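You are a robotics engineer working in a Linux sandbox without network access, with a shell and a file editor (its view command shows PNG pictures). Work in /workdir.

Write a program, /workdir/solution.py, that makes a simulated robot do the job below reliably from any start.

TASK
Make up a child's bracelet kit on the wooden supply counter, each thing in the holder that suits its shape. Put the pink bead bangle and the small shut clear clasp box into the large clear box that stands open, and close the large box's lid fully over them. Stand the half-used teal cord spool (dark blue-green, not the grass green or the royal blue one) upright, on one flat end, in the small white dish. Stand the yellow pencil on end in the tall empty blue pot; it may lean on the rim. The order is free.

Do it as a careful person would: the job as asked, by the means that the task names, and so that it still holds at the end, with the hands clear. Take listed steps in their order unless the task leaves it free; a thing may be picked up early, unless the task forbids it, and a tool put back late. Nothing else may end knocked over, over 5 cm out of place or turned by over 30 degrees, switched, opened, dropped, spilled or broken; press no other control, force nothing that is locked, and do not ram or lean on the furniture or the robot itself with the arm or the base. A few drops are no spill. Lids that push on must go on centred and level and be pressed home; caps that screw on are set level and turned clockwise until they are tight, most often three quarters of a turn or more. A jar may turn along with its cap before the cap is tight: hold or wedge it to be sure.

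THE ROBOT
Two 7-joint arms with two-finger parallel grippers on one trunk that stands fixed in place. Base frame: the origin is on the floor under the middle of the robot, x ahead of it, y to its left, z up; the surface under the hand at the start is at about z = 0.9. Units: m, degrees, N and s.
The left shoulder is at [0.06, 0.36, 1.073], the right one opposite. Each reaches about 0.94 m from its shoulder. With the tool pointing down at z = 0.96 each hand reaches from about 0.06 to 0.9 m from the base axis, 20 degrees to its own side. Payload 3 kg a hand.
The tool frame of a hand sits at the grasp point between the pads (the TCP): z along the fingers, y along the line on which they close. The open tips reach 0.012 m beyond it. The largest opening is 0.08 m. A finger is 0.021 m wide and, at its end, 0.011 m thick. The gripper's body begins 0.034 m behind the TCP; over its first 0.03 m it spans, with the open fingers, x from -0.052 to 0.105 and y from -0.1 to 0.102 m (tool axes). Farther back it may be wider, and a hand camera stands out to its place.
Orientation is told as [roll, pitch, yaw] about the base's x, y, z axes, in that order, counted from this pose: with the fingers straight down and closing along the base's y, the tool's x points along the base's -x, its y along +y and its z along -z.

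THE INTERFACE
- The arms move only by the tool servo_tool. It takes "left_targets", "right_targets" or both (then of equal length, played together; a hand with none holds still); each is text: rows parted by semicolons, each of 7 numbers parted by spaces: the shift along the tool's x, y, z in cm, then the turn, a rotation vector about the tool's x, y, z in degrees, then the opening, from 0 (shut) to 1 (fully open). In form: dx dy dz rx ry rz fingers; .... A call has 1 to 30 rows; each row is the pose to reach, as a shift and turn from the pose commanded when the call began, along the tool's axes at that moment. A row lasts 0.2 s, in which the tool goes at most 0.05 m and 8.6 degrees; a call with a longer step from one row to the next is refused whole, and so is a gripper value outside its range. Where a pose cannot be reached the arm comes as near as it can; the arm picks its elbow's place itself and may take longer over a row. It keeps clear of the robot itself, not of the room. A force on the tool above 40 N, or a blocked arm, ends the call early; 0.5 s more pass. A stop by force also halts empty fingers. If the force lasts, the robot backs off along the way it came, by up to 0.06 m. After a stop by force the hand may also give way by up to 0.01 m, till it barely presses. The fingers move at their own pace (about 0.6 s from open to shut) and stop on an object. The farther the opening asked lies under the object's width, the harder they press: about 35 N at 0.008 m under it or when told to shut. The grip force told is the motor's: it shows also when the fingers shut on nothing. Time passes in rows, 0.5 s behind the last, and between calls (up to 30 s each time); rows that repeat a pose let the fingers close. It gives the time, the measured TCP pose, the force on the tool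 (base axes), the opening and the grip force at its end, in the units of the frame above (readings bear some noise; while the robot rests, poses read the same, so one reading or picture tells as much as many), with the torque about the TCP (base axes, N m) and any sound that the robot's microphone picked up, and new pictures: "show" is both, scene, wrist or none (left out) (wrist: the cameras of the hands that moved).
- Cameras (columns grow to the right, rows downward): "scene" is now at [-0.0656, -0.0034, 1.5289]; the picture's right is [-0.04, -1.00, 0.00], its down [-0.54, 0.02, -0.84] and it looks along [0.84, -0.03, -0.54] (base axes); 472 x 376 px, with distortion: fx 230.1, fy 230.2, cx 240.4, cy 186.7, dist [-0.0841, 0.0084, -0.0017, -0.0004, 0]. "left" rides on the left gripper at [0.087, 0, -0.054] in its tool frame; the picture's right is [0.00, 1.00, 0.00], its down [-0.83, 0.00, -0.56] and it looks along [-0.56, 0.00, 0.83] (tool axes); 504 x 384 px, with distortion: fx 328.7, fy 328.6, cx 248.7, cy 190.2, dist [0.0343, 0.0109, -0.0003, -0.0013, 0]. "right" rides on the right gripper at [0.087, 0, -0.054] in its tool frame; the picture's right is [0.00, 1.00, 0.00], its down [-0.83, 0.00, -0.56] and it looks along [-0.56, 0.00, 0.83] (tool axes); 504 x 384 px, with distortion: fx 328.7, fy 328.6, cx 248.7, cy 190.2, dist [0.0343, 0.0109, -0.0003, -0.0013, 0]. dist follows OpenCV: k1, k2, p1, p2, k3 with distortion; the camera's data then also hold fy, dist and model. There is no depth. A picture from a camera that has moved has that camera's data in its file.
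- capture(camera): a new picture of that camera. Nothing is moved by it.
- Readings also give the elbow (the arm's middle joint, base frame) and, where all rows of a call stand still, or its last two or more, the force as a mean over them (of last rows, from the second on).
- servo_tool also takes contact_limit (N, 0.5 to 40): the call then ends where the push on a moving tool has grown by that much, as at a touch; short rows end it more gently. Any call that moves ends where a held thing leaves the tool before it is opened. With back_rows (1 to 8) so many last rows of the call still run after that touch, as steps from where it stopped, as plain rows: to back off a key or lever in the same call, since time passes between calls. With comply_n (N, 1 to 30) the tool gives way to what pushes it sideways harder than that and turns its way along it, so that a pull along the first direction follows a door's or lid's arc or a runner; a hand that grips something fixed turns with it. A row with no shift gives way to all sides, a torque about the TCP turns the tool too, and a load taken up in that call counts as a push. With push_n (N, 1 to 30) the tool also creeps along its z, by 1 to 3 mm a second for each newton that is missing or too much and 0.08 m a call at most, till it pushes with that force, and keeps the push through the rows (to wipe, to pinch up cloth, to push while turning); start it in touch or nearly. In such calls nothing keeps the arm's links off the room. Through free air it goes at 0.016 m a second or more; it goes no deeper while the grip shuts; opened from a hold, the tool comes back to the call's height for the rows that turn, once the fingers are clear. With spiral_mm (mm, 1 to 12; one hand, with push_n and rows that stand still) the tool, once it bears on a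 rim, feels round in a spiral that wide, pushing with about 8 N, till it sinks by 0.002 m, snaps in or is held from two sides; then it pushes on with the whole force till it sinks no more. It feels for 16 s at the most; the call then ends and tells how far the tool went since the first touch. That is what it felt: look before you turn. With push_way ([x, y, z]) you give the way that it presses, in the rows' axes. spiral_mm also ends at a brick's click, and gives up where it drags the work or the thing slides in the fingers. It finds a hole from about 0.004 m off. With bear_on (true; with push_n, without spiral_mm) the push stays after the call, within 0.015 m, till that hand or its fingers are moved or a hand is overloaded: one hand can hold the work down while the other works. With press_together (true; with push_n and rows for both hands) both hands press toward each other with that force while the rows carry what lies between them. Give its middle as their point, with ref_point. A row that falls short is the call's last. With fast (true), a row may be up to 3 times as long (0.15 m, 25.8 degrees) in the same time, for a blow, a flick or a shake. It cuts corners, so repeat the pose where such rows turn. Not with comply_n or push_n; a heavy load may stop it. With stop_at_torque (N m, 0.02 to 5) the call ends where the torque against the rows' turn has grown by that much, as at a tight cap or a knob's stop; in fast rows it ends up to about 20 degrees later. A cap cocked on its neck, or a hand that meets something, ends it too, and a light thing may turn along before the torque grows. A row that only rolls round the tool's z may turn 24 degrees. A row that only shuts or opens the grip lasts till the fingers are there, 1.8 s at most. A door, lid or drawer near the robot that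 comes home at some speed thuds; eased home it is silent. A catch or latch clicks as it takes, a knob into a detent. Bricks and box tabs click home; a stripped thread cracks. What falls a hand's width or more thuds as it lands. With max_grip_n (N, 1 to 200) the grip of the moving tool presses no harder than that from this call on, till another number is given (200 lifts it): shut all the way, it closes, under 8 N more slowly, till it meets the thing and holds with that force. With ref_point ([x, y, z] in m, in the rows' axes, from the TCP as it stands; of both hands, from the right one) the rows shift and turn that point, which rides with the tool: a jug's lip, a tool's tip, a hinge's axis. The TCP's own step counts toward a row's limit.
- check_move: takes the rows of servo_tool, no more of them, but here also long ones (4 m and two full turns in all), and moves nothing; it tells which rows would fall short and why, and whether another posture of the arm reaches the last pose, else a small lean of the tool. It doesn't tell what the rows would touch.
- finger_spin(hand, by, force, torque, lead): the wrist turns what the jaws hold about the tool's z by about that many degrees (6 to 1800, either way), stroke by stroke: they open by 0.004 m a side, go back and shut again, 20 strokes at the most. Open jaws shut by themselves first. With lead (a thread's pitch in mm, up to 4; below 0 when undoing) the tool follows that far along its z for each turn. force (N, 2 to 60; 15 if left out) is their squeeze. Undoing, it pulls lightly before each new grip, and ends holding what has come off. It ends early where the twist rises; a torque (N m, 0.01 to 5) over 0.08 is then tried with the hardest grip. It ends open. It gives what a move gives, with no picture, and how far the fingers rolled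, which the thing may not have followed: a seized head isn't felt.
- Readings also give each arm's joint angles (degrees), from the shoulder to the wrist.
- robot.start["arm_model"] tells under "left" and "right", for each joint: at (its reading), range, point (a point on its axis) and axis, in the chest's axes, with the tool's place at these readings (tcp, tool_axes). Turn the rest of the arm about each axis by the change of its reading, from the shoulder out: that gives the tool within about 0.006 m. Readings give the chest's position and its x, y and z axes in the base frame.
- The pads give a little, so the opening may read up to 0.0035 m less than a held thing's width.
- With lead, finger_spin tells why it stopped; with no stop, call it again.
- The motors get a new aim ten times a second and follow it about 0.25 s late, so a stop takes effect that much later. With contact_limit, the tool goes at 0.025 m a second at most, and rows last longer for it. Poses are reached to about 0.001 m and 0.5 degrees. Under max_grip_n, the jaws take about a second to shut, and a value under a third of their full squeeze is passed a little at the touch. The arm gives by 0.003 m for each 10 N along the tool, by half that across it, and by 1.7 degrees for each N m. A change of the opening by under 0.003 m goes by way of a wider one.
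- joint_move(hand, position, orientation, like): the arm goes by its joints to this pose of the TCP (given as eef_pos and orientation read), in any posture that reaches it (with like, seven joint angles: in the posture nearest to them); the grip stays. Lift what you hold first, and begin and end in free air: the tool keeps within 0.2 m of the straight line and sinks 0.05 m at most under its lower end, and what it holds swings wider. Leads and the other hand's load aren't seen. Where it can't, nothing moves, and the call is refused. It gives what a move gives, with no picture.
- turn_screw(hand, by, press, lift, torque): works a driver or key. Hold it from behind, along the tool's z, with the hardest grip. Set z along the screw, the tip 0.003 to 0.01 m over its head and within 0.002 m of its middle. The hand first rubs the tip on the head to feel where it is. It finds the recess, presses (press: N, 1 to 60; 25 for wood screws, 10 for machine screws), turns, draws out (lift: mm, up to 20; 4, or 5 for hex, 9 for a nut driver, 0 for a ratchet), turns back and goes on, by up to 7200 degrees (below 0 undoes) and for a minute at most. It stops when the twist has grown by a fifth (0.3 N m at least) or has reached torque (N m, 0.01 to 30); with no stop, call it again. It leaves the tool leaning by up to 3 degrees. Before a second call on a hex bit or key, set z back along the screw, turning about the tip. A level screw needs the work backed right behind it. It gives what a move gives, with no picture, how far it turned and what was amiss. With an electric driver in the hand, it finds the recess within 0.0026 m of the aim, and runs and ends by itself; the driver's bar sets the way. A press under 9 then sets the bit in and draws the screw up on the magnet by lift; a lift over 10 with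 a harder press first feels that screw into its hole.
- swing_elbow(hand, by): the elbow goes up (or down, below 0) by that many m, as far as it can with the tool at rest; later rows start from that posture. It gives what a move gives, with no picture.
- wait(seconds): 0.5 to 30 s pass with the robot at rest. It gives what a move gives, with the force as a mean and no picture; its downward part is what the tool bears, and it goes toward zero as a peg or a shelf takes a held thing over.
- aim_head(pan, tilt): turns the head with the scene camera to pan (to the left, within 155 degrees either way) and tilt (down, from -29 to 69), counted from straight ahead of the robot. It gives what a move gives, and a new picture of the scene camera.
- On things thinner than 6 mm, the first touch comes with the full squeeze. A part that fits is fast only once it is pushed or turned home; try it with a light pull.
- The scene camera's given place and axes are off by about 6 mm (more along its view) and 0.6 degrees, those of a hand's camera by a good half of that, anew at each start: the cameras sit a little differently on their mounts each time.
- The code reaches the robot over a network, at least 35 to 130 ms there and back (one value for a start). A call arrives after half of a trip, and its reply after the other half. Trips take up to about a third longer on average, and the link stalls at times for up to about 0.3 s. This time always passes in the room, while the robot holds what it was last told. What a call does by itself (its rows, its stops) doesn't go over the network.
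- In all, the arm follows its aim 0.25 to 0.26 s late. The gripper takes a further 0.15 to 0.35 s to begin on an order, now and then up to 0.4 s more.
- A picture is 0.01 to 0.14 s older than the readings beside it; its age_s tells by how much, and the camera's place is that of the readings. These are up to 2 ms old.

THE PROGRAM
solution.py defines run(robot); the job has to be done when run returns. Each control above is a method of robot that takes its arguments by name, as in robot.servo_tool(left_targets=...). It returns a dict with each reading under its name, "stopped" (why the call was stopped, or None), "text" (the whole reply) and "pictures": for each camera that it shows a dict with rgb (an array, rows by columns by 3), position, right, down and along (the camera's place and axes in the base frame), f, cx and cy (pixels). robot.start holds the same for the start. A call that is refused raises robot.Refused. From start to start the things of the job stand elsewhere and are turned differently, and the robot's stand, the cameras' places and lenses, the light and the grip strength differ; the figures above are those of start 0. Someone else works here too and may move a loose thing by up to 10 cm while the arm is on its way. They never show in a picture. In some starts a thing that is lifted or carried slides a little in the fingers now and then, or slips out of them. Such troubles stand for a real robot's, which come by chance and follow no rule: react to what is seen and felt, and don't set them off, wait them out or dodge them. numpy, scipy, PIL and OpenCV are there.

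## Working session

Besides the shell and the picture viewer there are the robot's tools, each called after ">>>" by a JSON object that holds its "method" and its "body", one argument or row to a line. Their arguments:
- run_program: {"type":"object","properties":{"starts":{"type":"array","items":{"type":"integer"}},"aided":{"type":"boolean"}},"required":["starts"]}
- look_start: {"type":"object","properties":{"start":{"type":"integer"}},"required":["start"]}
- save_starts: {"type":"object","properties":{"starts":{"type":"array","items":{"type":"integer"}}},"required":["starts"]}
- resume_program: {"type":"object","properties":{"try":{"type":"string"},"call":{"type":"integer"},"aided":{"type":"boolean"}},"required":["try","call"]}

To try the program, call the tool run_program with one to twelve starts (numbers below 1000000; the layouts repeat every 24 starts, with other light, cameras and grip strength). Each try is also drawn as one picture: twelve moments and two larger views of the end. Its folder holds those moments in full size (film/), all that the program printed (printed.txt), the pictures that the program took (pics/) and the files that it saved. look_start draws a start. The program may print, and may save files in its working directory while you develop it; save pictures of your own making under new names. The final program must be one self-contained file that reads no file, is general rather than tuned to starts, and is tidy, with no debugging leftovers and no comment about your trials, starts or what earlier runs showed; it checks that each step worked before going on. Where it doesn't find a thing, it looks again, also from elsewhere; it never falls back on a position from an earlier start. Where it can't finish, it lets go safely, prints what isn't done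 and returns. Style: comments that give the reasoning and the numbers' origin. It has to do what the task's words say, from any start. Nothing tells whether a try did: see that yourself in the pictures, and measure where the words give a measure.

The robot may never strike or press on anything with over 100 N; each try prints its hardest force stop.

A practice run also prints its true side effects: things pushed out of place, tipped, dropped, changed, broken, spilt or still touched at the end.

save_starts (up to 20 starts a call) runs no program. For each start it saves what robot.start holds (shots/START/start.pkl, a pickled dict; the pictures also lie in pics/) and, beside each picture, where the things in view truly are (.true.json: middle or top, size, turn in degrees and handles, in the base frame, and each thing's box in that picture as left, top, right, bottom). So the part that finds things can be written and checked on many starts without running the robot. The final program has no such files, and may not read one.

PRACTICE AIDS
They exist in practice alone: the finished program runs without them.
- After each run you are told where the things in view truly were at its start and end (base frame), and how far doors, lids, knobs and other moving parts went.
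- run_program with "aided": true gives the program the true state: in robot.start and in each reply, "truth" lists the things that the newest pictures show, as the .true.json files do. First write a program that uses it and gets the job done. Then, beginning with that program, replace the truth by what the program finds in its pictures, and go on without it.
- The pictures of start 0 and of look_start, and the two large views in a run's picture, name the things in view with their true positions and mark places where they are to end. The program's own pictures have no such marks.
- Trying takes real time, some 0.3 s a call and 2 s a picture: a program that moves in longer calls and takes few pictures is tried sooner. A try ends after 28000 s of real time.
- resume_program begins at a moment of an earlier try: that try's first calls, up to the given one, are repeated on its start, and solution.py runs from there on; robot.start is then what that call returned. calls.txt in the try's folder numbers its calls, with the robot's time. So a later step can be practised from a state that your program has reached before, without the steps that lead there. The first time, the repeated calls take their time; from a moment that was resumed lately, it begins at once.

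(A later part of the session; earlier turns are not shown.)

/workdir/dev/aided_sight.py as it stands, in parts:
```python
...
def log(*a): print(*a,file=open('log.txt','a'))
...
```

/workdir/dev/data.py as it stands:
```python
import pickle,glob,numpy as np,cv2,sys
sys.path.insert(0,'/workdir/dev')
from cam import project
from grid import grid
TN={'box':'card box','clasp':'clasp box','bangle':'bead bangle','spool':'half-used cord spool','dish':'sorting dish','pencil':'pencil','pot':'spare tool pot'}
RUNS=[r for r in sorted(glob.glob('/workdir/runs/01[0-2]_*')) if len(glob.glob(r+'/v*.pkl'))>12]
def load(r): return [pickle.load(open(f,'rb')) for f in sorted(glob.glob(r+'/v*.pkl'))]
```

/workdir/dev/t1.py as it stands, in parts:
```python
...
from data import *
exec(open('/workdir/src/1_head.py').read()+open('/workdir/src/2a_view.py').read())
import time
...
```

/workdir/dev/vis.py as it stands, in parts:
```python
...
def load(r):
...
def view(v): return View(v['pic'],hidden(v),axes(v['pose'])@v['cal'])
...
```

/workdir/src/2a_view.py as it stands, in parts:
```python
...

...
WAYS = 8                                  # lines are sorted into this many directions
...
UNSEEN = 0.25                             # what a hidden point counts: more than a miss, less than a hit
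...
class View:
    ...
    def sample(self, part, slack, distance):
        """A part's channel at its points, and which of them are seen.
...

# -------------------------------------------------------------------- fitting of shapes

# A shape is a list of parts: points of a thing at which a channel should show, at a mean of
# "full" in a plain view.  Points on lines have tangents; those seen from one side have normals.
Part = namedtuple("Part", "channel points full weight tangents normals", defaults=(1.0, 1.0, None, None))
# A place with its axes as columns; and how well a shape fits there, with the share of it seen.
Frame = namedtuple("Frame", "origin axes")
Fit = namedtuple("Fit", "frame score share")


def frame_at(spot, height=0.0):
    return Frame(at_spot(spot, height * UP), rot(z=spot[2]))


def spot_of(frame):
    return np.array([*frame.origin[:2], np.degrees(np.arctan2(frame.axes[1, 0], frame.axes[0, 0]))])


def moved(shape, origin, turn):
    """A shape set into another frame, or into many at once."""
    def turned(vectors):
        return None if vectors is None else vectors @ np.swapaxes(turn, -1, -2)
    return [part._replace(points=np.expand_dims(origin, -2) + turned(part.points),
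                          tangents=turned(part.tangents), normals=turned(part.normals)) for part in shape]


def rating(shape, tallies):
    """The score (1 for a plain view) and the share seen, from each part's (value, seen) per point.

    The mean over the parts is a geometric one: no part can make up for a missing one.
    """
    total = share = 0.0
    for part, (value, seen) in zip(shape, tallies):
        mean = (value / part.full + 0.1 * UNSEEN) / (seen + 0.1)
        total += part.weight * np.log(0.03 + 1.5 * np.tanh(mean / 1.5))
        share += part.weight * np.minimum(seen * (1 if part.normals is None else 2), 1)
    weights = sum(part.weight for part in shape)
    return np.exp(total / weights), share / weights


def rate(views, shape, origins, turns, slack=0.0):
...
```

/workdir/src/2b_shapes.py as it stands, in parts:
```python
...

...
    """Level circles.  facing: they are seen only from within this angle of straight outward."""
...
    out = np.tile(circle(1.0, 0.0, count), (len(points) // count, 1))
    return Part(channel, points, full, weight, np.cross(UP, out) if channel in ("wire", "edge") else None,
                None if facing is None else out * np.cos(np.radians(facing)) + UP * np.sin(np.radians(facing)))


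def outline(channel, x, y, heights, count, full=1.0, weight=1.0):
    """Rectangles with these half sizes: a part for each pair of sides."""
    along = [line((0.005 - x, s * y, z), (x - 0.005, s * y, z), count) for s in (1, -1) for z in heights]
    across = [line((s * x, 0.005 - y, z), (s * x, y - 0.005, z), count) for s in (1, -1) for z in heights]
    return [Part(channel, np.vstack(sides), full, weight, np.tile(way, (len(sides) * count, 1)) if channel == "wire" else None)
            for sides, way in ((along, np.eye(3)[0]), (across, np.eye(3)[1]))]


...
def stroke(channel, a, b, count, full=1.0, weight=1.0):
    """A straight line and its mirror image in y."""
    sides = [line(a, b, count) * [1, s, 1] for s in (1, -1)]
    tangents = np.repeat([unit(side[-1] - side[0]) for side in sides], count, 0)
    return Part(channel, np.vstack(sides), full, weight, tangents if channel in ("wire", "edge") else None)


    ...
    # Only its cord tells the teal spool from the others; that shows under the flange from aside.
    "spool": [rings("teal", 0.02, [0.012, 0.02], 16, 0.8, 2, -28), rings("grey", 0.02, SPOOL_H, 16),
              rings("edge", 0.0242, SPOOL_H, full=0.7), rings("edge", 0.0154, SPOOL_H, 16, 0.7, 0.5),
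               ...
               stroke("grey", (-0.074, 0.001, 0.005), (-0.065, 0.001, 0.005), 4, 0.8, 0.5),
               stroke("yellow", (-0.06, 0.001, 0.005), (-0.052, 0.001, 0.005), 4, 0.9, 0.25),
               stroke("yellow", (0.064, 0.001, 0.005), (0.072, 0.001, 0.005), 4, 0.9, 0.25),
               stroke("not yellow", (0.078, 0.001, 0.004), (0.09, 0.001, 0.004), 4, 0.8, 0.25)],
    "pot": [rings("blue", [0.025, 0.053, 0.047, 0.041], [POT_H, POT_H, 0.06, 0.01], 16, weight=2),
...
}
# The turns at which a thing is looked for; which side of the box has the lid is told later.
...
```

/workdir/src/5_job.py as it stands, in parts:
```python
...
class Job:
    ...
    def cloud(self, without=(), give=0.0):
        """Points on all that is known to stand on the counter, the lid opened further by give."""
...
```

View /workdir/dev/g.png

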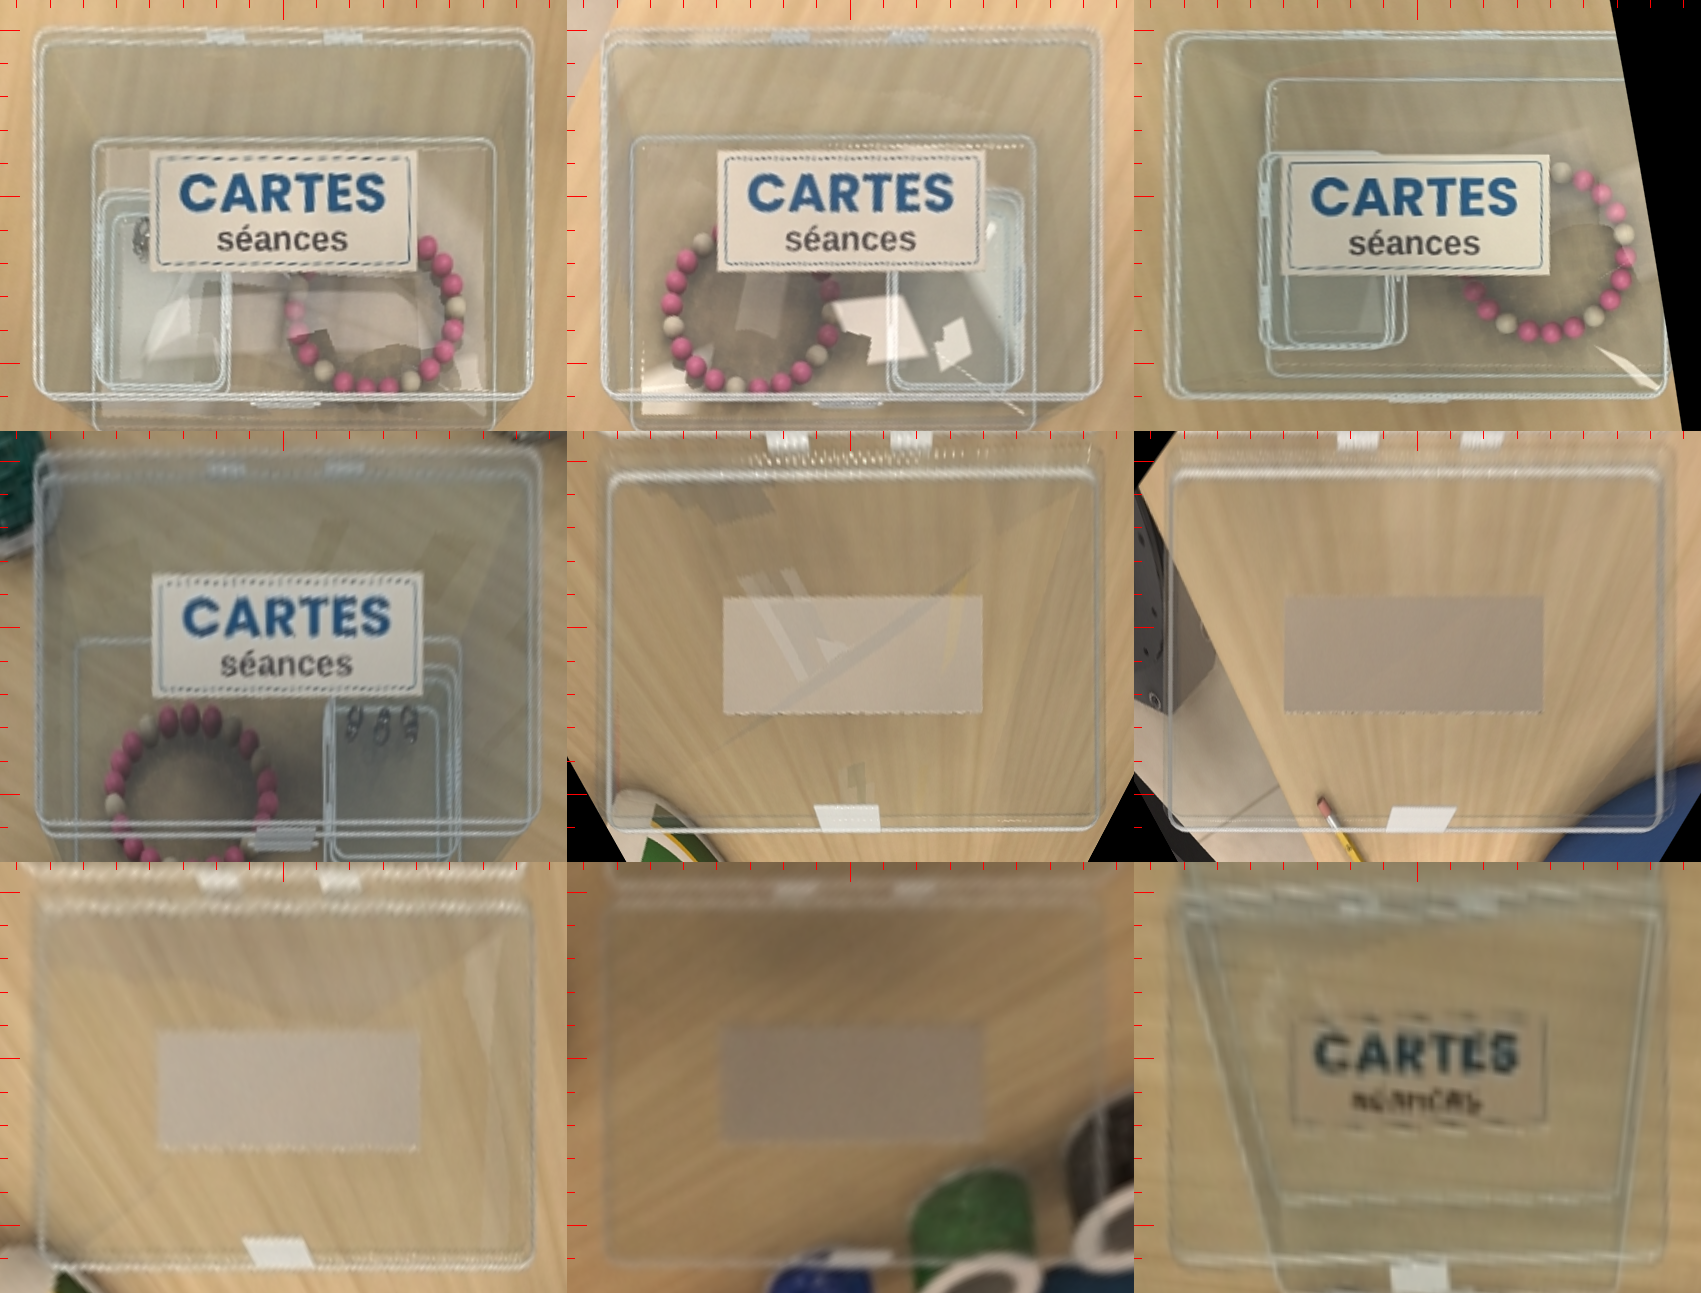

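```bash
cd /workdir; mkdir -p old; cp -r src old/src_v1; cp dev/aided_sight.py dev/offplan.py dev/vis.py old/; rm src/*; cat > src/1_head.py <<'E'
"""Make up the bracelet kit: clasp box and bangle into the large box, lid shut, spool
into the dish, pencil into the pot.

Things are found by fitting their known shapes to the pictures.  Each move is chosen from
many candidates by the arm's reach and by its distance from all that stands on the counter.
A thing is looked at again right before it is gripped, a holder and the held thing right
before it is set down, and each result once the hand has let go.

Units: m, degrees, N.  A "pose" of a hand is (x, y, z, yaw, lean about x, lean about y); its
yaw is not wrapped, so that a blend of two poses turns the wrist the way its last joint allows.
"""
import functools
import heapq
import itertools
from collections import namedtuple

import cv2
import numpy as np
from scipy.ndimage import maximum_filter
from scipy.spatial.transform import Rotation

# ------------------------------------------------------------------ sizes and geometry

TABLE = 0.9                               # the counter's top; grips on flat things feel for it
COUNTER = np.array([[0.38, -0.85], [1.08, 0.48]])   # corners of the area that is searched

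# The things, measured from pictures at known distances.
BOX = np.array([0.150, 0.111, 0.036])     # large box; its hinge runs along the +y rim
BOX_INNER = np.array([0.073, 0.0535])     # from its middle to the walls
BOX_FLOOR = 0.002
CLASP = np.array([0.068, 0.045, 0.015])   # the shut clasp box
RING_R, BEAD = 0.029, 0.008               # bangle: circle through the beads, bead's width
SPOOL_R, SPOOL_H = 0.0245, 0.046
DISH_R, DISH_H, DISH_FLOOR = 0.0415, 0.033, 0.004
PENCIL_L, PENCIL_D = 0.172, 0.008         # its point is at +x
POT_R, POT_FOOT_R, POT_H = 0.059, 0.046, 0.109

# Half sizes of the things that are carried, and where they belong.
HALF = {"clasp": CLASP / 2,
        "bangle": np.array([RING_R + BEAD / 2, RING_R + BEAD / 2, BEAD / 2]),
        "spool": np.array([SPOOL_R, SPOOL_R, SPOOL_H / 2]),
        "pencil": np.array([PENCIL_L, PENCIL_D, PENCIL_D]) / 2}
ROUND = ("bangle", "spool")
HOLDER = {"clasp": "box", "bangle": "box", "spool": "dish", "pencil": "pot"}

# The hand, from its data sheet.
OPENING, TIP, FINGER_HALF = 0.08, 0.012, 0.0105
CAMERA = np.array([0.087, 0.0, -0.054])
DOWN = np.diag([-1.0, 1.0, -1.0])         # the tool's axes at orientation zero
UP = np.array([0.0, 0.0, 1.0])


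def rot(x=0.0, y=0.0, z=0.0):
    """The rotation matrix of a rotation vector in degrees."""
    return cv2.Rodrigues(np.radians([float(x), float(y), float(z)]))[0]


def rotvec(matrix):
    """The rotation vector of a matrix, by way of its quaternion (sound near half turns too)."""
    return Rotation.from_matrix(matrix).as_rotvec(degrees=True)


def unit(v):
    return v / (np.linalg.norm(v) + 1e-12)


def wrap(angle, period=360.0):
    return (angle + period / 2) % period - period / 2


class Frame(namedtuple("Frame", "origin axes")):
    """A place with its axes as columns.  A thing's own frame is at the middle of its underside."""

    def place(self, points):
        return self.origin + np.asarray(points, float) @ self.axes.T

    def local(self, points):
        return (points - self.origin) @ self.axes

    def __matmul__(self, inner):
        return Frame(self.place(inner.origin), self.axes @ inner.axes)

    @property
    def inverse(self):
        return Frame(-self.origin @ self.axes, self.axes.T)

    @property
    def yaw(self):
        return np.degrees(np.arctan2(self.axes[1, 0], self.axes[0, 0]))

    @property
    def tilt(self):
        return np.degrees(np.arccos(min(abs(self.axes[2, 2]), 1)))

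    def is_near(self, other, distance, angle):
        return (np.linalg.norm(self.origin - other.origin) < distance
                and np.linalg.norm(rotvec(self.axes.T @ other.axes)) < angle)


def step(x=0.0, y=0.0, z=0.0, yaw=0.0):
    return Frame(np.array([x, y, z], float), rot(z=yaw))


def axes(pose):
    """The tool's axes at a pose, as columns."""
    return rot(pose[4], pose[5]) @ rot(z=pose[3]) @ DOWN


def frame_of(pose):
    return Frame(pose[:3], axes(pose))


def pose_of(tool, near_yaw):
    """The pose of this frame of the tool whose yaw is nearest to near_yaw."""
    z = tool.axes[:, 2]
    lean = unit(np.array([z[1], -z[0]])) * np.degrees(np.arccos(np.clip(-z[2], -1, 1)))
    yaw = Frame(tool.origin, rot(*lean).T @ tool.axes @ DOWN).yaw
    return np.array([*tool.origin, near_yaw + wrap(yaw - near_yaw), *lean])


def shifted(pose, by):
    return np.concatenate([pose[:3] + by, pose[3:]])


def backed(pose, by):
    """The pose drawn back along the fingers."""
    return shifted(pose, -by * axes(pose)[:, 2])


def apart(a, b):
    """How far two poses are apart; a degree counts as 2 mm, what it moves the hand's corners."""
    return np.linalg.norm((a - b) * [1, 1, 1, 0.002, 0.002, 0.002])


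def blend(a, b, stride, turn):
    """Poses from behind a up to b, at most stride and turn apart."""
    d = b - a
    n = int(np.ceil(max(np.linalg.norm(d[:3]) / stride, (abs(d[3]) + np.hypot(*d[4:])) / turn, 1)))
    return [a + d * i / n for i in range(1, n + 1)]


def circle(radius, z, count, centre=(0.0, 0.0), stretch=1.0):
    a = np.linspace(0, 2 * np.pi, count, endpoint=False)
    return np.column_stack([centre[0] + radius * np.cos(a),
                            centre[1] + stretch * radius * np.sin(a), np.full(count, z)])


def line(a, b, count):
    return np.linspace(np.asarray(a, float), np.asarray(b, float), count)


def corners(low, high):
    return np.array(list(itertools.product(*zip(low, high))), float)


def hull(name):
    """The outermost points of a carried thing, in its own frame."""
    x, y, z = HALF[name]
    if name in ROUND:
        return np.vstack([circle(x, 0, 16), circle(x, 2 * z, 16)])
    return corners((-x, -y, 0), (x, y, 2 * z))


def hinge(angle):
    """The large lid's frame in its box's: it reaches along -y, with z to its outside."""
    return Frame(np.array([0, BOX[1] / 2, BOX[2]]), rot(x=-angle))
E
python3 - <<'E'
s=open('/workdir/old/src_v1/2a_view.py').read()
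s=s.replace('''COLOURS = ("wood", "grey", "pink", "yellow", "teal", "green", "blue", "red", "dark", "haze",
           "not grey", "not pink", "not yellow", "not red")''','''COLOURS = ("wood", "grey", "pink", "yellow", "teal", "green", "blue", "red", "dark", "haze",
           "not pink", "not yellow", "not red")''')
s=s[:s.index('# -------------------------------------------------------------------- fitting')]
s+='''# -------------------------------------------------------------------- fitting of shapes

# A shape is a list of parts: points of a thing at which a channel should show, at a mean of
# "full" in a plain view.  Points on lines have tangents; those seen from one side have normals.
Part = namedtuple("Part", "channel points full weight tangents normals", defaults=(1.0, 1.0, None, None))
# match: how well what is seen of a shape agrees, about 1 in a plain view.  shown: how much of
# it is seen, from 0.3 for nothing to 1.
Fit = namedtuple("Fit", "frame match shown")


def moved(shape, frame):
    """A shape set into another frame, or into a stack of frames at once."""
    def turned(vectors):
        return None if vectors is None else vectors @ np.swapaxes(frame.axes, -1, -2)
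    return [part._replace(points=np.expand_dims(frame.origin, -2) + turned(part.points),
                          tangents=turned(part.tangents), normals=turned(part.normals)) for part in shape]


def rating(shape, tallies):
    """A shape's score and the most that a plain view of the same points would give.

    tallies: for each part, its value and its sightings per point.  The mean over the parts
    is a geometric one, so that no part can make up for a missing one; nor does a part gain
    much beyond its full value.
    """
    total = 0.0
    for part, (value, seen) in zip(shape, tallies):
        means = (np.array([value / part.full, seen]) + 0.1 * UNSEEN) / (seen + 0.1)
        total += part.weight * np.log(0.035 + 1.7 * np.tanh(means / 1.5))
    return np.exp(total / sum(part.weight for part in shape))


def rate(views, shape, frames, slack=0.0):
    """The rating of a shape at a frame, or at each of a stack of frames."""
    distances = [np.linalg.norm(view.eye - frames.origin.reshape(-1, 3).mean(0)) for view in views]
    return rating(shape, [sum(view.sample(part, slack, d) for view, d in zip(views, distances)).mean(-1)
                          for part in moved(shape, frames)])


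def best_of(views, shape, frames, slack):
    """The number of the frame in a list at which a shape fits best, and that fit."""
    scores, shown = rate(views, shape, Frame(*map(np.array, zip(*frames))), slack)
    k = int(np.argmax(scores))
    return k, Fit(frames[k], scores[k] / shown[k], shown[k])


def fit(views, shape, frame, reach, slack=0.0):
    """The best fit of a shape near a frame.

    reach: how far it may be shifted along (m) and turned about (degrees) its own axes.
    The best of many random tries breed the next ones, which scatter less and less.
    """
    views = [view for view in views if rate([view], shape, frame)[1] > 0.38]
    if not views:
        return Fit(frame, 0.0, 0.0)
    # Views from different places disagree by some 2 mm.
    slack = max(slack, 0.002 * (len(views) > 1))
    random, reach = np.random.default_rng(0), np.asarray(reach, float)
    size = max(np.linalg.norm(part.points, axis=1).max() for part in shape)
    span = max(reach[:3].max(), 0.5 * size * np.radians(reach[3:].max()))
    count = 40 * 2 ** np.count_nonzero(reach)
    tries, scatter = random.uniform(-1, 1, (2 * count, 6)), 0.3
    while True:
        moves = tries * reach
        frames = Frame(frame.place(moves[:, :3]), frame.axes @ Rotation.from_rotvec(moves[:, 3:], True).as_matrix())
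        scores, shown = rate(views, shape, frames, max(0.7 * scatter * span, slack))
        best = np.argsort(-scores)[:count // 10]
        if scatter * span < 0.0004:
            k = best[0]
            return Fit(Frame(frames.origin[k], frames.axes[k]), scores[k] / shown[k], shown[k])
        scatter *= 0.62
        children = np.repeat(tries[best], 9, 0)
        tries = np.vstack([tries[best], np.clip(children + random.normal(0, scatter, children.shape), -1, 1)])


CELL = 0.005


def ground(area, edge=0):
    """A grid of points on the counter between two corners, and edge cells more all round."""
    xs, ys = (np.arange(a - edge * CELL, b + edge * CELL, CELL) for a, b in area.T)
    return np.stack(np.meshgrid(xs, ys, [TABLE], indexing="ij"), -1)[:, :, 0]


def search(views, shape, area, yaws):
    """The best few fits of a shape that stands anywhere in an area of the counter.

    Each channel is charted from above once for each height and direction; a part's tally at
    all places is then a sum of shifted charts.  The peaks are fitted closely.
    """
    edge = int(max(np.hypot(*part.points[:, :2].T).max() for part in shape) / CELL) + 2
    grid = ground(area, edge)
    rows, columns = np.subtract(grid.shape[:2], 2 * edge)

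    @functools.cache
    def chart(channel, height, tangent, normal):
        part = Part(channel, grid + height * UP, 1, 1, tangent and np.array(tangent), normal and np.array(normal))
        return sum(view.sample(part, CELL, view.distance) for view in views)

    def tally(part):
        total = 0.0
        for k, point in enumerate(part.points):
            i, j = edge + np.round(point[:2] / CELL).astype(int)
            ways = (v if v is None else tuple(np.round(1.6 * v[k])) for v in (part.tangents, part.normals))
            total += chart(part.channel, round(point[2] / CELL) * CELL, *ways)[:, i:i + rows, j:j + columns]
        return total / len(part.points)

    scores = np.array([rating(shape, map(tally, moved(shape, step(yaw=yaw))))[0] for yaw in yaws])
    tops = maximum_filter(scores, (len(yaws) // 2 + 1, 7, 7), mode=("wrap", "nearest", "nearest"))
    peaks = np.argwhere((scores == tops) & (scores > 0.75 * scores.max()))
    fits = [fit(views, shape, step(*grid[i + edge, j + edge], yaws[k]), [0.009, 0.009, 0, 0, 0, 12 * (len(yaws) > 1)])
            for k, i, j in peaks[np.argsort(-scores[tuple(peaks.T)])[:6]]]
    return sorted(fits, key=lambda f: -f.match * f.shown)
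'''
open('/workdir/src/2a_view.py','w').write(s)

s=open('/workdir/old/src_v1/2b_shapes.py').read()
s=s.replace('''[Part(channel, np.vstack(sides), full, weight, np.tile(way, (len(sides) * count, 1)) if channel == "wire" else None)
            for''','''[Part(channel, np.vstack(sides), full, weight, np.tile(way, (len(sides) * count, 1)) if channel in LINES else None)
            for''').replace('in ("wire", "edge")','in LINES').replace('def rings(','LINES = ("wire", "edge")\n\n\ndef rings(',1)
s=s.replace('16, 0.8, 2, -28)','16, 0.8, 2, -14)')
s=s.replace('''4, 0.9, 0.25),
               stroke("yellow", (0.064''','''4, 0.9, 0.5),
               stroke("yellow", (0.064''').replace('''4, 0.9, 0.25),''','''4, 0.9, 0.5),''').replace('''stroke("not yellow", (0.078, 0.001, 0.004), (0.09, 0.001, 0.004), 4, 0.8, 0.25)''','''stroke("not yellow", (0.077, 0.002, 0.004), (0.087, 0.002, 0.004), 4, 0.9, 0.5)''').replace('(-0.06, 0.001, 0.005), (-0.052','(-0.061, 0.001, 0.005), (-0.053').replace('(0.064, 0.001, 0.005), (0.072','(0.065, 0.001, 0.005), (0.073')
s=s.replace('''# The turns at which''','''# The large lid in its hinge's frame: its free edge, its sides and the label at its middle.
LID = [stroke("wire", (-0.068, 0, 0.0005), (0.068, 0, 0.0005), 12, 0.5), *outline("wire", 0.074, 0.054, [0.0005], 12, 0.5)[1:],
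       *outline("edge", 0.04, 0.018, [0.001], 8, 0.5)]
LID = moved(LID[:1], step(y=-0.1095)) + moved(LID[1:], step(y=-BOX[1] / 2))
# The turns at which''')
open('/workdir/src/2b_shapes.py','w').write(s)
E
grep -n "COLOURS = " -A2 src/2a_view.py; cat > src/3_arm.py <<'E'


# ------------------------------------------------------------------------------ the arm

# What a hand holds: the thing's own frame in the tool's frame, and its width between the pads.
Hold = namedtuple("Hold", "name frame width")


def hand_boxes(width):
    """The hand as boxes (low corner, high corner) in the tool's frame, the fingers first.

    Measured on side views: a finger is 12 mm thick over its pad and 26 mm at its root.
    """
    tip, root = width / 2 + 0.012, width / 2 + 0.026
    return np.array([[[-0.0105, -tip, -0.010], [0.0105, tip, TIP]],
                     [[-0.012, -root, -0.034], [0.012, root, -0.014]],
                     [[-0.024, -0.104, -0.125], [0.024, 0.104, -0.034]],     # body
                     [[-0.053, -0.020, -0.085], [0.0, 0.020, -0.042]],       # block on its back
                     [[0.0, -0.016, -0.100], [0.112, 0.016, -0.042]],        # camera and stalk
                     [[-0.040, -0.095, -0.160], [0.040, 0.095, -0.112]]])    # wrist's buttons


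class Arm:
    """One arm: a rough model to rank poses by, and the calls that move it."""

    def __init__(self, robot, side):
        self.robot, self.side = robot, side
        model = robot.start["arm_model"][side]
        joints, tcp = np.array(model["point"]), np.array(model["tcp"])
        along = np.array(model["tool_axes"])[2]
        self.shoulder = joints[0] + robot.start["chest position"]
        self.upper = np.linalg.norm(joints[3] - joints[0])
        self.fore = np.linalg.norm(joints[5] - joints[3])
        self.length = (tcp - joints[5]) @ along
        self.offset = np.linalg.norm(tcp - joints[5] - self.length * along)
        # The last joint's range, as the hand's yaw counted from the arm's own heading.
        self.twists = sorted(-np.sign(np.dot(model["axis"][6], along)) * np.array(model["range"][6]))
        self.home = np.array([0.34, np.copysign(0.42, self.shoulder[1]), TABLE + 0.35, 0, 0, 0])
        self.reading = robot.start
        self.aim = self.measured(0.0)            # the commanded pose, which rows count from
        self.opening = self.width
        self.hold = None
        self.trail = []                          # the way by which it last came

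    # ---- model

    def heading(self, point):
        return np.degrees(np.arctan2(point[1] - self.shoulder[1], point[0] - self.shoulder[0]))

    def poses(self, tool):
        """The poses for this frame of the tool: near the wrist's stops there are two."""
        pose = pose_of(tool, self.heading(tool.origin) + np.mean(self.twists))
        twist = pose[3] - self.heading(tool.origin)
        turns = [t for t in (0, 360, -360) if self.twists[0] - 30 < twist + t < self.twists[1] + 30]
        return [pose + [0, 0, 0, t, 0, 0] for t in turns]

    def skeleton(self, pose):
        """With the elbow up: the wrist's two joints, the elbow, the forearm's axis, spare reach."""
        z = axes(pose)[:, 2]
        head = pose[:3] - self.length * z
        forearm = unit(head - self.shoulder)
        for _ in range(2):
            wrist = head - self.offset * unit(forearm - (forearm @ z) * z)
            span = np.linalg.norm(wrist - self.shoulder)
            out = (wrist - self.shoulder) / span
            up = unit(UP - out[2] * out)
            a = (span ** 2 + self.upper ** 2 - self.fore ** 2) / (2 * span)
            elbow = self.shoulder + a * out + np.sqrt(max(self.upper ** 2 - a * a, 0)) * up
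            # The elbow sits off the forearm's axis, which so points 12 degrees lower.
            chord = unit(wrist - elbow)
            forearm = unit(chord - 0.21 * unit(up - (up @ chord) * chord))
        return head, wrist, elbow, forearm, self.upper + self.fore - span

    def strain(self, pose):
        """0 for an easy pose with the hand upright, more near the limits, infinite beyond them."""
        head, wrist, _, forearm, spare = self.skeleton(pose)
        tool, out = axes(pose), head - wrist
        twist = np.degrees(np.arctan2(-out @ tool[:, 1], -out @ tool[:, 0]))
        rough = pose[3] - self.heading(pose)
        twist = rough + wrap(twist - rough)
        over = max(self.twists[0] - twist, twist - self.twists[1])
        bend = np.degrees(np.arccos(np.clip(forearm @ tool[:, 2], -1, 1)))
        # A swing of the elbow makes up for some 25 degrees beyond the last joint's stop;
        # a wrist that is nearly straight would have to flip.
        if not 0.003 < spare < 0.45 or over > 25 or bend < 15:
            return np.inf
        return (2 * max(0, 1 - spare / 0.04) ** 2 + max(0, over + 15) / 15 + max(0, 40 - bend) / 25
                + np.hypot(*pose[4:]) / 60)

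    def bars(self, pose):
        """The links as round bars; the forearm carries its wrist by a blade on its inner side."""
        head, wrist, elbow, forearm, _ = self.skeleton(pose)
        z = axes(pose)[:, 2]
        side = np.copysign(0.075, -self.shoulder[1]) * unit(np.cross(forearm, z))
        return [(pose[:3] - 0.15 * z, pose[:3] - 0.25 * z, 0.048), (head, wrist, 0.056), (wrist, elbow, 0.06),
                (wrist + side, wrist + side - 0.2 * forearm, 0.05)]

    def clearance(self, pose, cloud, width, hold=None, fingers=True):
        """The least distance of hand, wrist, forearm and held thing from a cloud of points.

        The counter counts for all but the fingers and the held thing, which have to touch it.
        """
        tool, boxes = frame_of(pose), hand_boxes(width)
        middle, half = boxes.mean(1), (boxes[:, 1] - boxes[:, 0]) / 2
        heights = pose[2] + middle @ tool.axes[2] - half @ np.abs(tool.axes[2]) - TABLE
        least = heights[2:].min() if heights[0] > -0.002 else heights[0]
        local = tool.local(cloud)
        local = local[np.einsum("ij,ij->i", local, local) < 0.25 ** 2]
        if len(local):
            first = 0 if fingers else 2
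            gaps = np.maximum(np.abs(local[:, None] - middle[first:]) - half[first:], 0)
            least = min(least, np.sqrt(np.einsum("ijk,ijk->ij", gaps, gaps).min()))
            if hold:
                offsets = np.abs(hold.frame.local(local) - HALF[hold.name] * UP)
                if hold.name in ROUND:
                    offsets[:, 0], offsets[:, 1] = np.hypot(offsets[:, 0], offsets[:, 1]), 0
                gaps = np.maximum(offsets - HALF[hold.name], 0)
                least = min(least, np.sqrt(np.einsum("ij,ij->i", gaps, gaps).min()))
        bars = self.bars(pose)
        tall = cloud[cloud[:, 2] > min(bars[0][0][2], bars[1][1][2]) - 0.11]
        for a, b, radius in bars:
            least = min(least, min(a[2], b[2]) - radius - TABLE)
            if len(tall):
                d = tall - a
                d = d - np.clip(d @ (b - a) / ((b - a) @ (b - a)), 0, 1)[:, None] * (b - a)
                least = min(least, np.sqrt(np.einsum("ij,ij->i", d, d).min()) - radius)
        return least

    def fingers(self):
        """The bodies that the hand's own camera cannot see through."""
        half = self.width / 2
        tip = corners((-0.0105, half - 0.002, -0.012), (0.007, half + 0.015, TIP))
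        stem = np.vstack([corners((-0.0105, half + 0.008, -0.012), (0.007, half + 0.017, 0)),
                          corners((-0.012, half + 0.012, -0.04), (0.009, half + 0.03, -0.034))])
        return [self.tool.place(body * [1, side, 1]) for body in (tip, stem) for side in (1, -1)]

    def bodies(self):
        """The bodies that the head's camera cannot see through."""
        ball = corners((-0.8,) * 3, (0.8,) * 3)
        return ([self.tool.place(corners(*box)) for box in hand_boxes(self.width)]
                + [np.vstack([a + radius * ball, b + radius * ball]) for a, b, radius in self.bars(self.aim)])

    # ---- readings and moves

    @property
    def width(self):
        return self.reading[self.side + "_grip_width"]

    @property
    def tool(self):
        turn = Rotation.from_euler("xyz", self.reading[self.side + "_orientation"], degrees=True)
        return Frame(np.array(self.reading[self.side + "_eef_pos"]), turn.as_matrix() @ DOWN)

    def measured(self, near_yaw):
        return pose_of(self.tool, near_yaw)

    def rows(self, poses):
        """The targets' text for these poses, counted from the commanded one."""
        start, turn, rows = frame_of(self.aim), np.zeros(3), []
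        for pose in poses:
            # Past half a turn the vector has to grow on, not flip to the short way round.
            short = rotvec(start.axes.T @ axes(pose))
            turn = min(short, short - 360 * unit(short), key=lambda v, last=turn: np.linalg.norm(v - last))
            rows.append([*(100 * start.local(pose[:3])), *turn, np.clip(self.opening / OPENING, 0, 1)])
        return {self.side + "_targets": "; ".join(" ".join(f"{v:.3f}" for v in row) for row in rows)}

    def reaches(self, poses):
        """Whether the robot's own check lets the arm run through these poses."""
        rows = [p for a, b in zip([self.aim] + poses, poses) for p in blend(a, b, 0.5, 45)]
        if len(rows) > 30:
            rows = [rows[i] for i in np.linspace(0, len(rows) - 1, 30).round().astype(int)]
        try:
            return "every row is in reach" in self.robot.check_move(**self.rows(rows))["text"]
        except self.robot.Refused:
            return False

    def move(self, poses, opening=None, stride=0.03, rest=1, **options):
        """Runs through the poses; tells whether it got to the last one.

        The arm follows 0.25 s late, so each pose is given twice, lest the corner be cut.
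        """
        if opening is not None:
            self.opening = opening
        rows = []
        for a, b in zip([self.aim] + poses, poses):
            rows += blend(a, b, stride, 7.5) + [b]
        rows = rows[:-1] + rows[-1:] * rest
        # 22 rows stay under half a turn; a touch is best felt for in one call of up to 30.
        calls = int(np.ceil(len(rows) / (30 if "contact_limit" in options else 22)))
        for part in np.array_split(np.array(rows), calls):
            self.reading = self.robot.servo_tool(**self.rows(part), **options)
            if self.reading["stopped"] or "out of reach" in self.reading["text"]:
                nearest = min([self.aim, *part], key=lambda pose: apart(self.measured(pose[3]), pose))
                self.aim = self.measured(nearest[3])
                return False
            # Readings scatter by 1 mm round the commanded pose: going half the way to
            # them keeps our count of it from drifting, without taking on their noise.
            self.aim = (part[-1] + self.measured(part[-1][3])) / 2
        return True

    def follow(self, way, opening=None):
        """Runs along a planned way, more gently with a load."""
        self.trail = [self.aim] + way[:-1]
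        return self.move(way, opening, 0.025 if self.hold else 0.035)

    def feel(self, pose, force=3.0):
        """Creeps toward a pose; tells whether it met something on the way."""
        self.move([pose], stride=0.003, rest=0, contact_limit=force)
        return bool(self.reading["stopped"])

    def grip(self, force):
        """Shuts in place; under a force limit the jaws need up to 1.4 s."""
        self.move([self.aim], 0.0, rest=7, max_grip_n=force)

    def set_fingers(self, opening):
        """Brings the empty fingers to an opening in place, and waits till they are there."""
        for _ in range(3):
            self.move([self.aim], opening, rest=3, max_grip_n=200)
            if abs(self.width - opening) < 0.003:
                break
E
cat src/2b_shapes.py
```

```text
4:COLOURS = ("wood", "grey", "pink", "yellow", "teal", "green", "blue", "red", "dark", "haze",
5-           "not pink", "not yellow", "not red")
6-WAYS = 8                                  # lines are sorted into this many directions

# ------------------------------------------------------------------- how the things look

LINES = ("wire", "edge")


def rings(channel, radii, z, count=24, full=1.0, weight=1.0, facing=None):
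    """Level circles.  facing: they are seen only from within this angle of straight outward."""
    points = np.vstack([circle(r, h, count) for r, h in np.broadcast(radii, z)])
    out = np.tile(circle(1.0, 0.0, count), (len(points) // count, 1))
    return Part(channel, points, full, weight, np.cross(UP, out) if channel in LINES else None,
                None if facing is None else out * np.cos(np.radians(facing)) + UP * np.sin(np.radians(facing)))


def outline(channel, x, y, heights, count, full=1.0, weight=1.0):
    """Rectangles with these half sizes: a part for each pair of sides."""
    along = [line((0.005 - x, s * y, z), (x - 0.005, s * y, z), count) for s in (1, -1) for z in heights]
    across = [line((s * x, 0.005 - y, z), (s * x, y - 0.005, z), count) for s in (1, -1) for z in heights]
    return [Part(channel, np.vstack(sides), full, weight, np.tile(way, (len(sides) * count, 1)) if channel in LINES else None)
            for sides, way in ((along, np.eye(3)[0]), (across, np.eye(3)[1]))]


def patch(channel, x, y, z, count=4, full=1.0, weight=1.0):
    points = [(a, b, z) for a in np.linspace(-x, x, count) for b in np.linspace(-y, y, count)]
    return Part(channel, np.array(points), full, weight)


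def stroke(channel, a, b, count, full=1.0, weight=1.0):
    """A straight line and its mirror image in y."""
    sides = [line(a, b, count) * [1, s, 1] for s in (1, -1)]
    tangents = np.repeat([unit(side[-1] - side[0]) for side in sides], count, 0)
    return Part(channel, np.vstack(sides), full, weight, tangents if channel in LINES else None)


# The outline of the dark fingertips at full opening, in the tool's frame.
FINGERTIPS = [stroke("edge", (0.0063, 0.042, 0.0116), (0.0063, 0.0482, 0.0116), 10),
              stroke("edge", (0.0063, 0.0502, 0.0096), (0.0063, 0.0502, -0.0019), 10),
              stroke("edge", (0.0033, 0.0487, -0.0039), (-0.0073, 0.0487, -0.0039), 10),
              stroke("edge", (-0.0103, 0.043, -0.0039), (-0.0103, 0.0467, -0.0039), 10),
              stroke("dark", (0.0063, 0.042, 0.0096), (0.0063, 0.0487, 0.0096), 4),
              stroke("dark", (0.0063, 0.0487, 0.0096), (0.0063, 0.0487, -0.0019), 4)]

BOX_WIRES = outline("wire", 0.074, 0.054, [0.0013], 14, 0.6) + outline("wire", 0.074, 0.054, [0.0353], 14, 0.6)

# Each thing in its own frame, which lies on its support under its middle.  The sizes were
# fitted to close pictures.
SHAPES = {
    "box": BOX_WIRES + [patch("wood", 0.06, 0.04, 0.0, full=0.5), patch("haze", 0.06, 0.04, 0.01, full=0.8)],
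    "clasp": outline("wire", 0.0333, 0.0213, [0.0013, 0.0093, 0.0131], 7, 0.55)
             + outline("grey", 0.032, 0.02, [0.007], 5, 0.9, 0.4) + outline("wood", 0.045, 0.033, [0.007], 5, 0.8, 0.4)
             + [patch("grey", 0.024, 0.012, 0.012, full=0.7, weight=0.5)],
    "bangle": [rings("pink", RING_R, 0.004, 40, 0.7, 2), rings("not pink", [0.021, 0.037], 0.004),
               rings("wood", 0.01, 0.0, 8, 0.7, 0.5)],
    # Only its cord tells the teal spool from the others; that shows under the flange from aside.
    "spool": [rings("teal", 0.02, [0.012, 0.02], 16, 0.8, 2, -14), rings("grey", 0.02, SPOOL_H, 16),
              rings("edge", 0.0242, SPOOL_H, full=0.7), rings("edge", 0.0154, SPOOL_H, 16, 0.7, 0.5),
              rings("edge", 0.0235, 0.002, full=0.6, weight=0.5, facing=-20)],
    "dish": [rings("edge", 0.0413, 0.0336, 36, 0.7, 2), rings("grey", [0.012, 0.028, 0.038], 0.0336, 16),
             rings("wood", 0.047, 0.0336, full=0.7), rings("wood", 0.042, 0.0, 16, 0.9, 0.5, -20)],
    "pencil": [stroke("yellow", (-0.058, 0.001, 0.005), (0.07, 0.001, 0.005), 16, 0.9, 2),
               stroke("edge", (-0.058, 0.0038, 0.004), (0.07, 0.0038, 0.004), 12, 0.7),
               stroke("not yellow", (-0.058, 0.009, 0.004), (0.07, 0.009, 0.004), 8),
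               stroke("grey", (-0.074, 0.001, 0.005), (-0.065, 0.001, 0.005), 4, 0.8, 0.5),
               stroke("yellow", (-0.061, 0.001, 0.005), (-0.053, 0.001, 0.005), 4, 0.9, 0.5),
               stroke("yellow", (0.065, 0.001, 0.005), (0.073, 0.001, 0.005), 4, 0.9, 0.5),
               stroke("not yellow", (0.077, 0.002, 0.004), (0.087, 0.002, 0.004), 4, 0.9, 0.5)],
    "pot": [rings("blue", [0.025, 0.053, 0.047, 0.041], [POT_H, POT_H, 0.06, 0.01], 16, weight=2),
            rings("edge", 0.058, POT_H, 36, 0.8), rings("edge", 0.0455, 0.0, 24, 0.8, facing=-15),
            rings("wood", 0.055, 0.0, full=0.8, facing=-20)],
    "jar": [rings("red", [0.012, 0.028], 0.1, 12, weight=2), rings("edge", 0.034, 0.1, full=0.7),
            rings("not red", 0.044, 0.1, full=0.7), rings("haze", 0.033, [0.015, 0.05], 16, 0.8, facing=-25),
            rings("wood", 0.043, 0.0, full=0.8, facing=-25)],
    # The spray bottle by its green label, and the lamp by its foot.
    "bottle": [stroke("edge", (-0.027, 0, 0.095), (-0.022, 0.036, 0.095), 8, 0.8),
               stroke("edge", (-0.025, 0, 0.004), (-0.02, 0.036, 0.004), 8, 0.8),
               stroke("edge", (-0.02, 0.04, 0.015), (-0.02, 0.04, 0.09), 8, 0.8),
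               stroke("green", (-0.026, 0.005, 0.012), (-0.022, 0.033, 0.088), 12, 0.5),
               stroke("grey", (-0.022, 0.033, 0.103), (-0.012, 0.005, 0.17), 8),
               stroke("wood", (-0.038, 0, 0), (-0.034, 0.05, 0), 6)],
    "lamp": [rings("grey", [0.03, 0.055, 0.077], 0.015, 16, 0.9, 2), rings("edge", 0.085, 0.012, 36, 0.5),
             rings("wood", 0.1, 0.005, full=0.7)],
}
# The large lid in its hinge's frame: its free edge, its sides and the label at its middle.
LID = [stroke("wire", (-0.068, 0, 0.0005), (0.068, 0, 0.0005), 12, 0.5), *outline("wire", 0.074, 0.054, [0.0005], 12, 0.5)[1:],
       *outline("edge", 0.04, 0.018, [0.001], 8, 0.5)]
LID = moved(LID[:1], step(y=-0.1095)) + moved(LID[1:], step(y=-BOX[1] / 2))
# The turns at which a thing is looked for; which side of the box has the lid is told later.
YAWS = {"box": range(0, 180, 6), "clasp": range(0, 180, 12), "pencil": range(0, 360, 6), "bottle": range(-80, 100, 20)}
```

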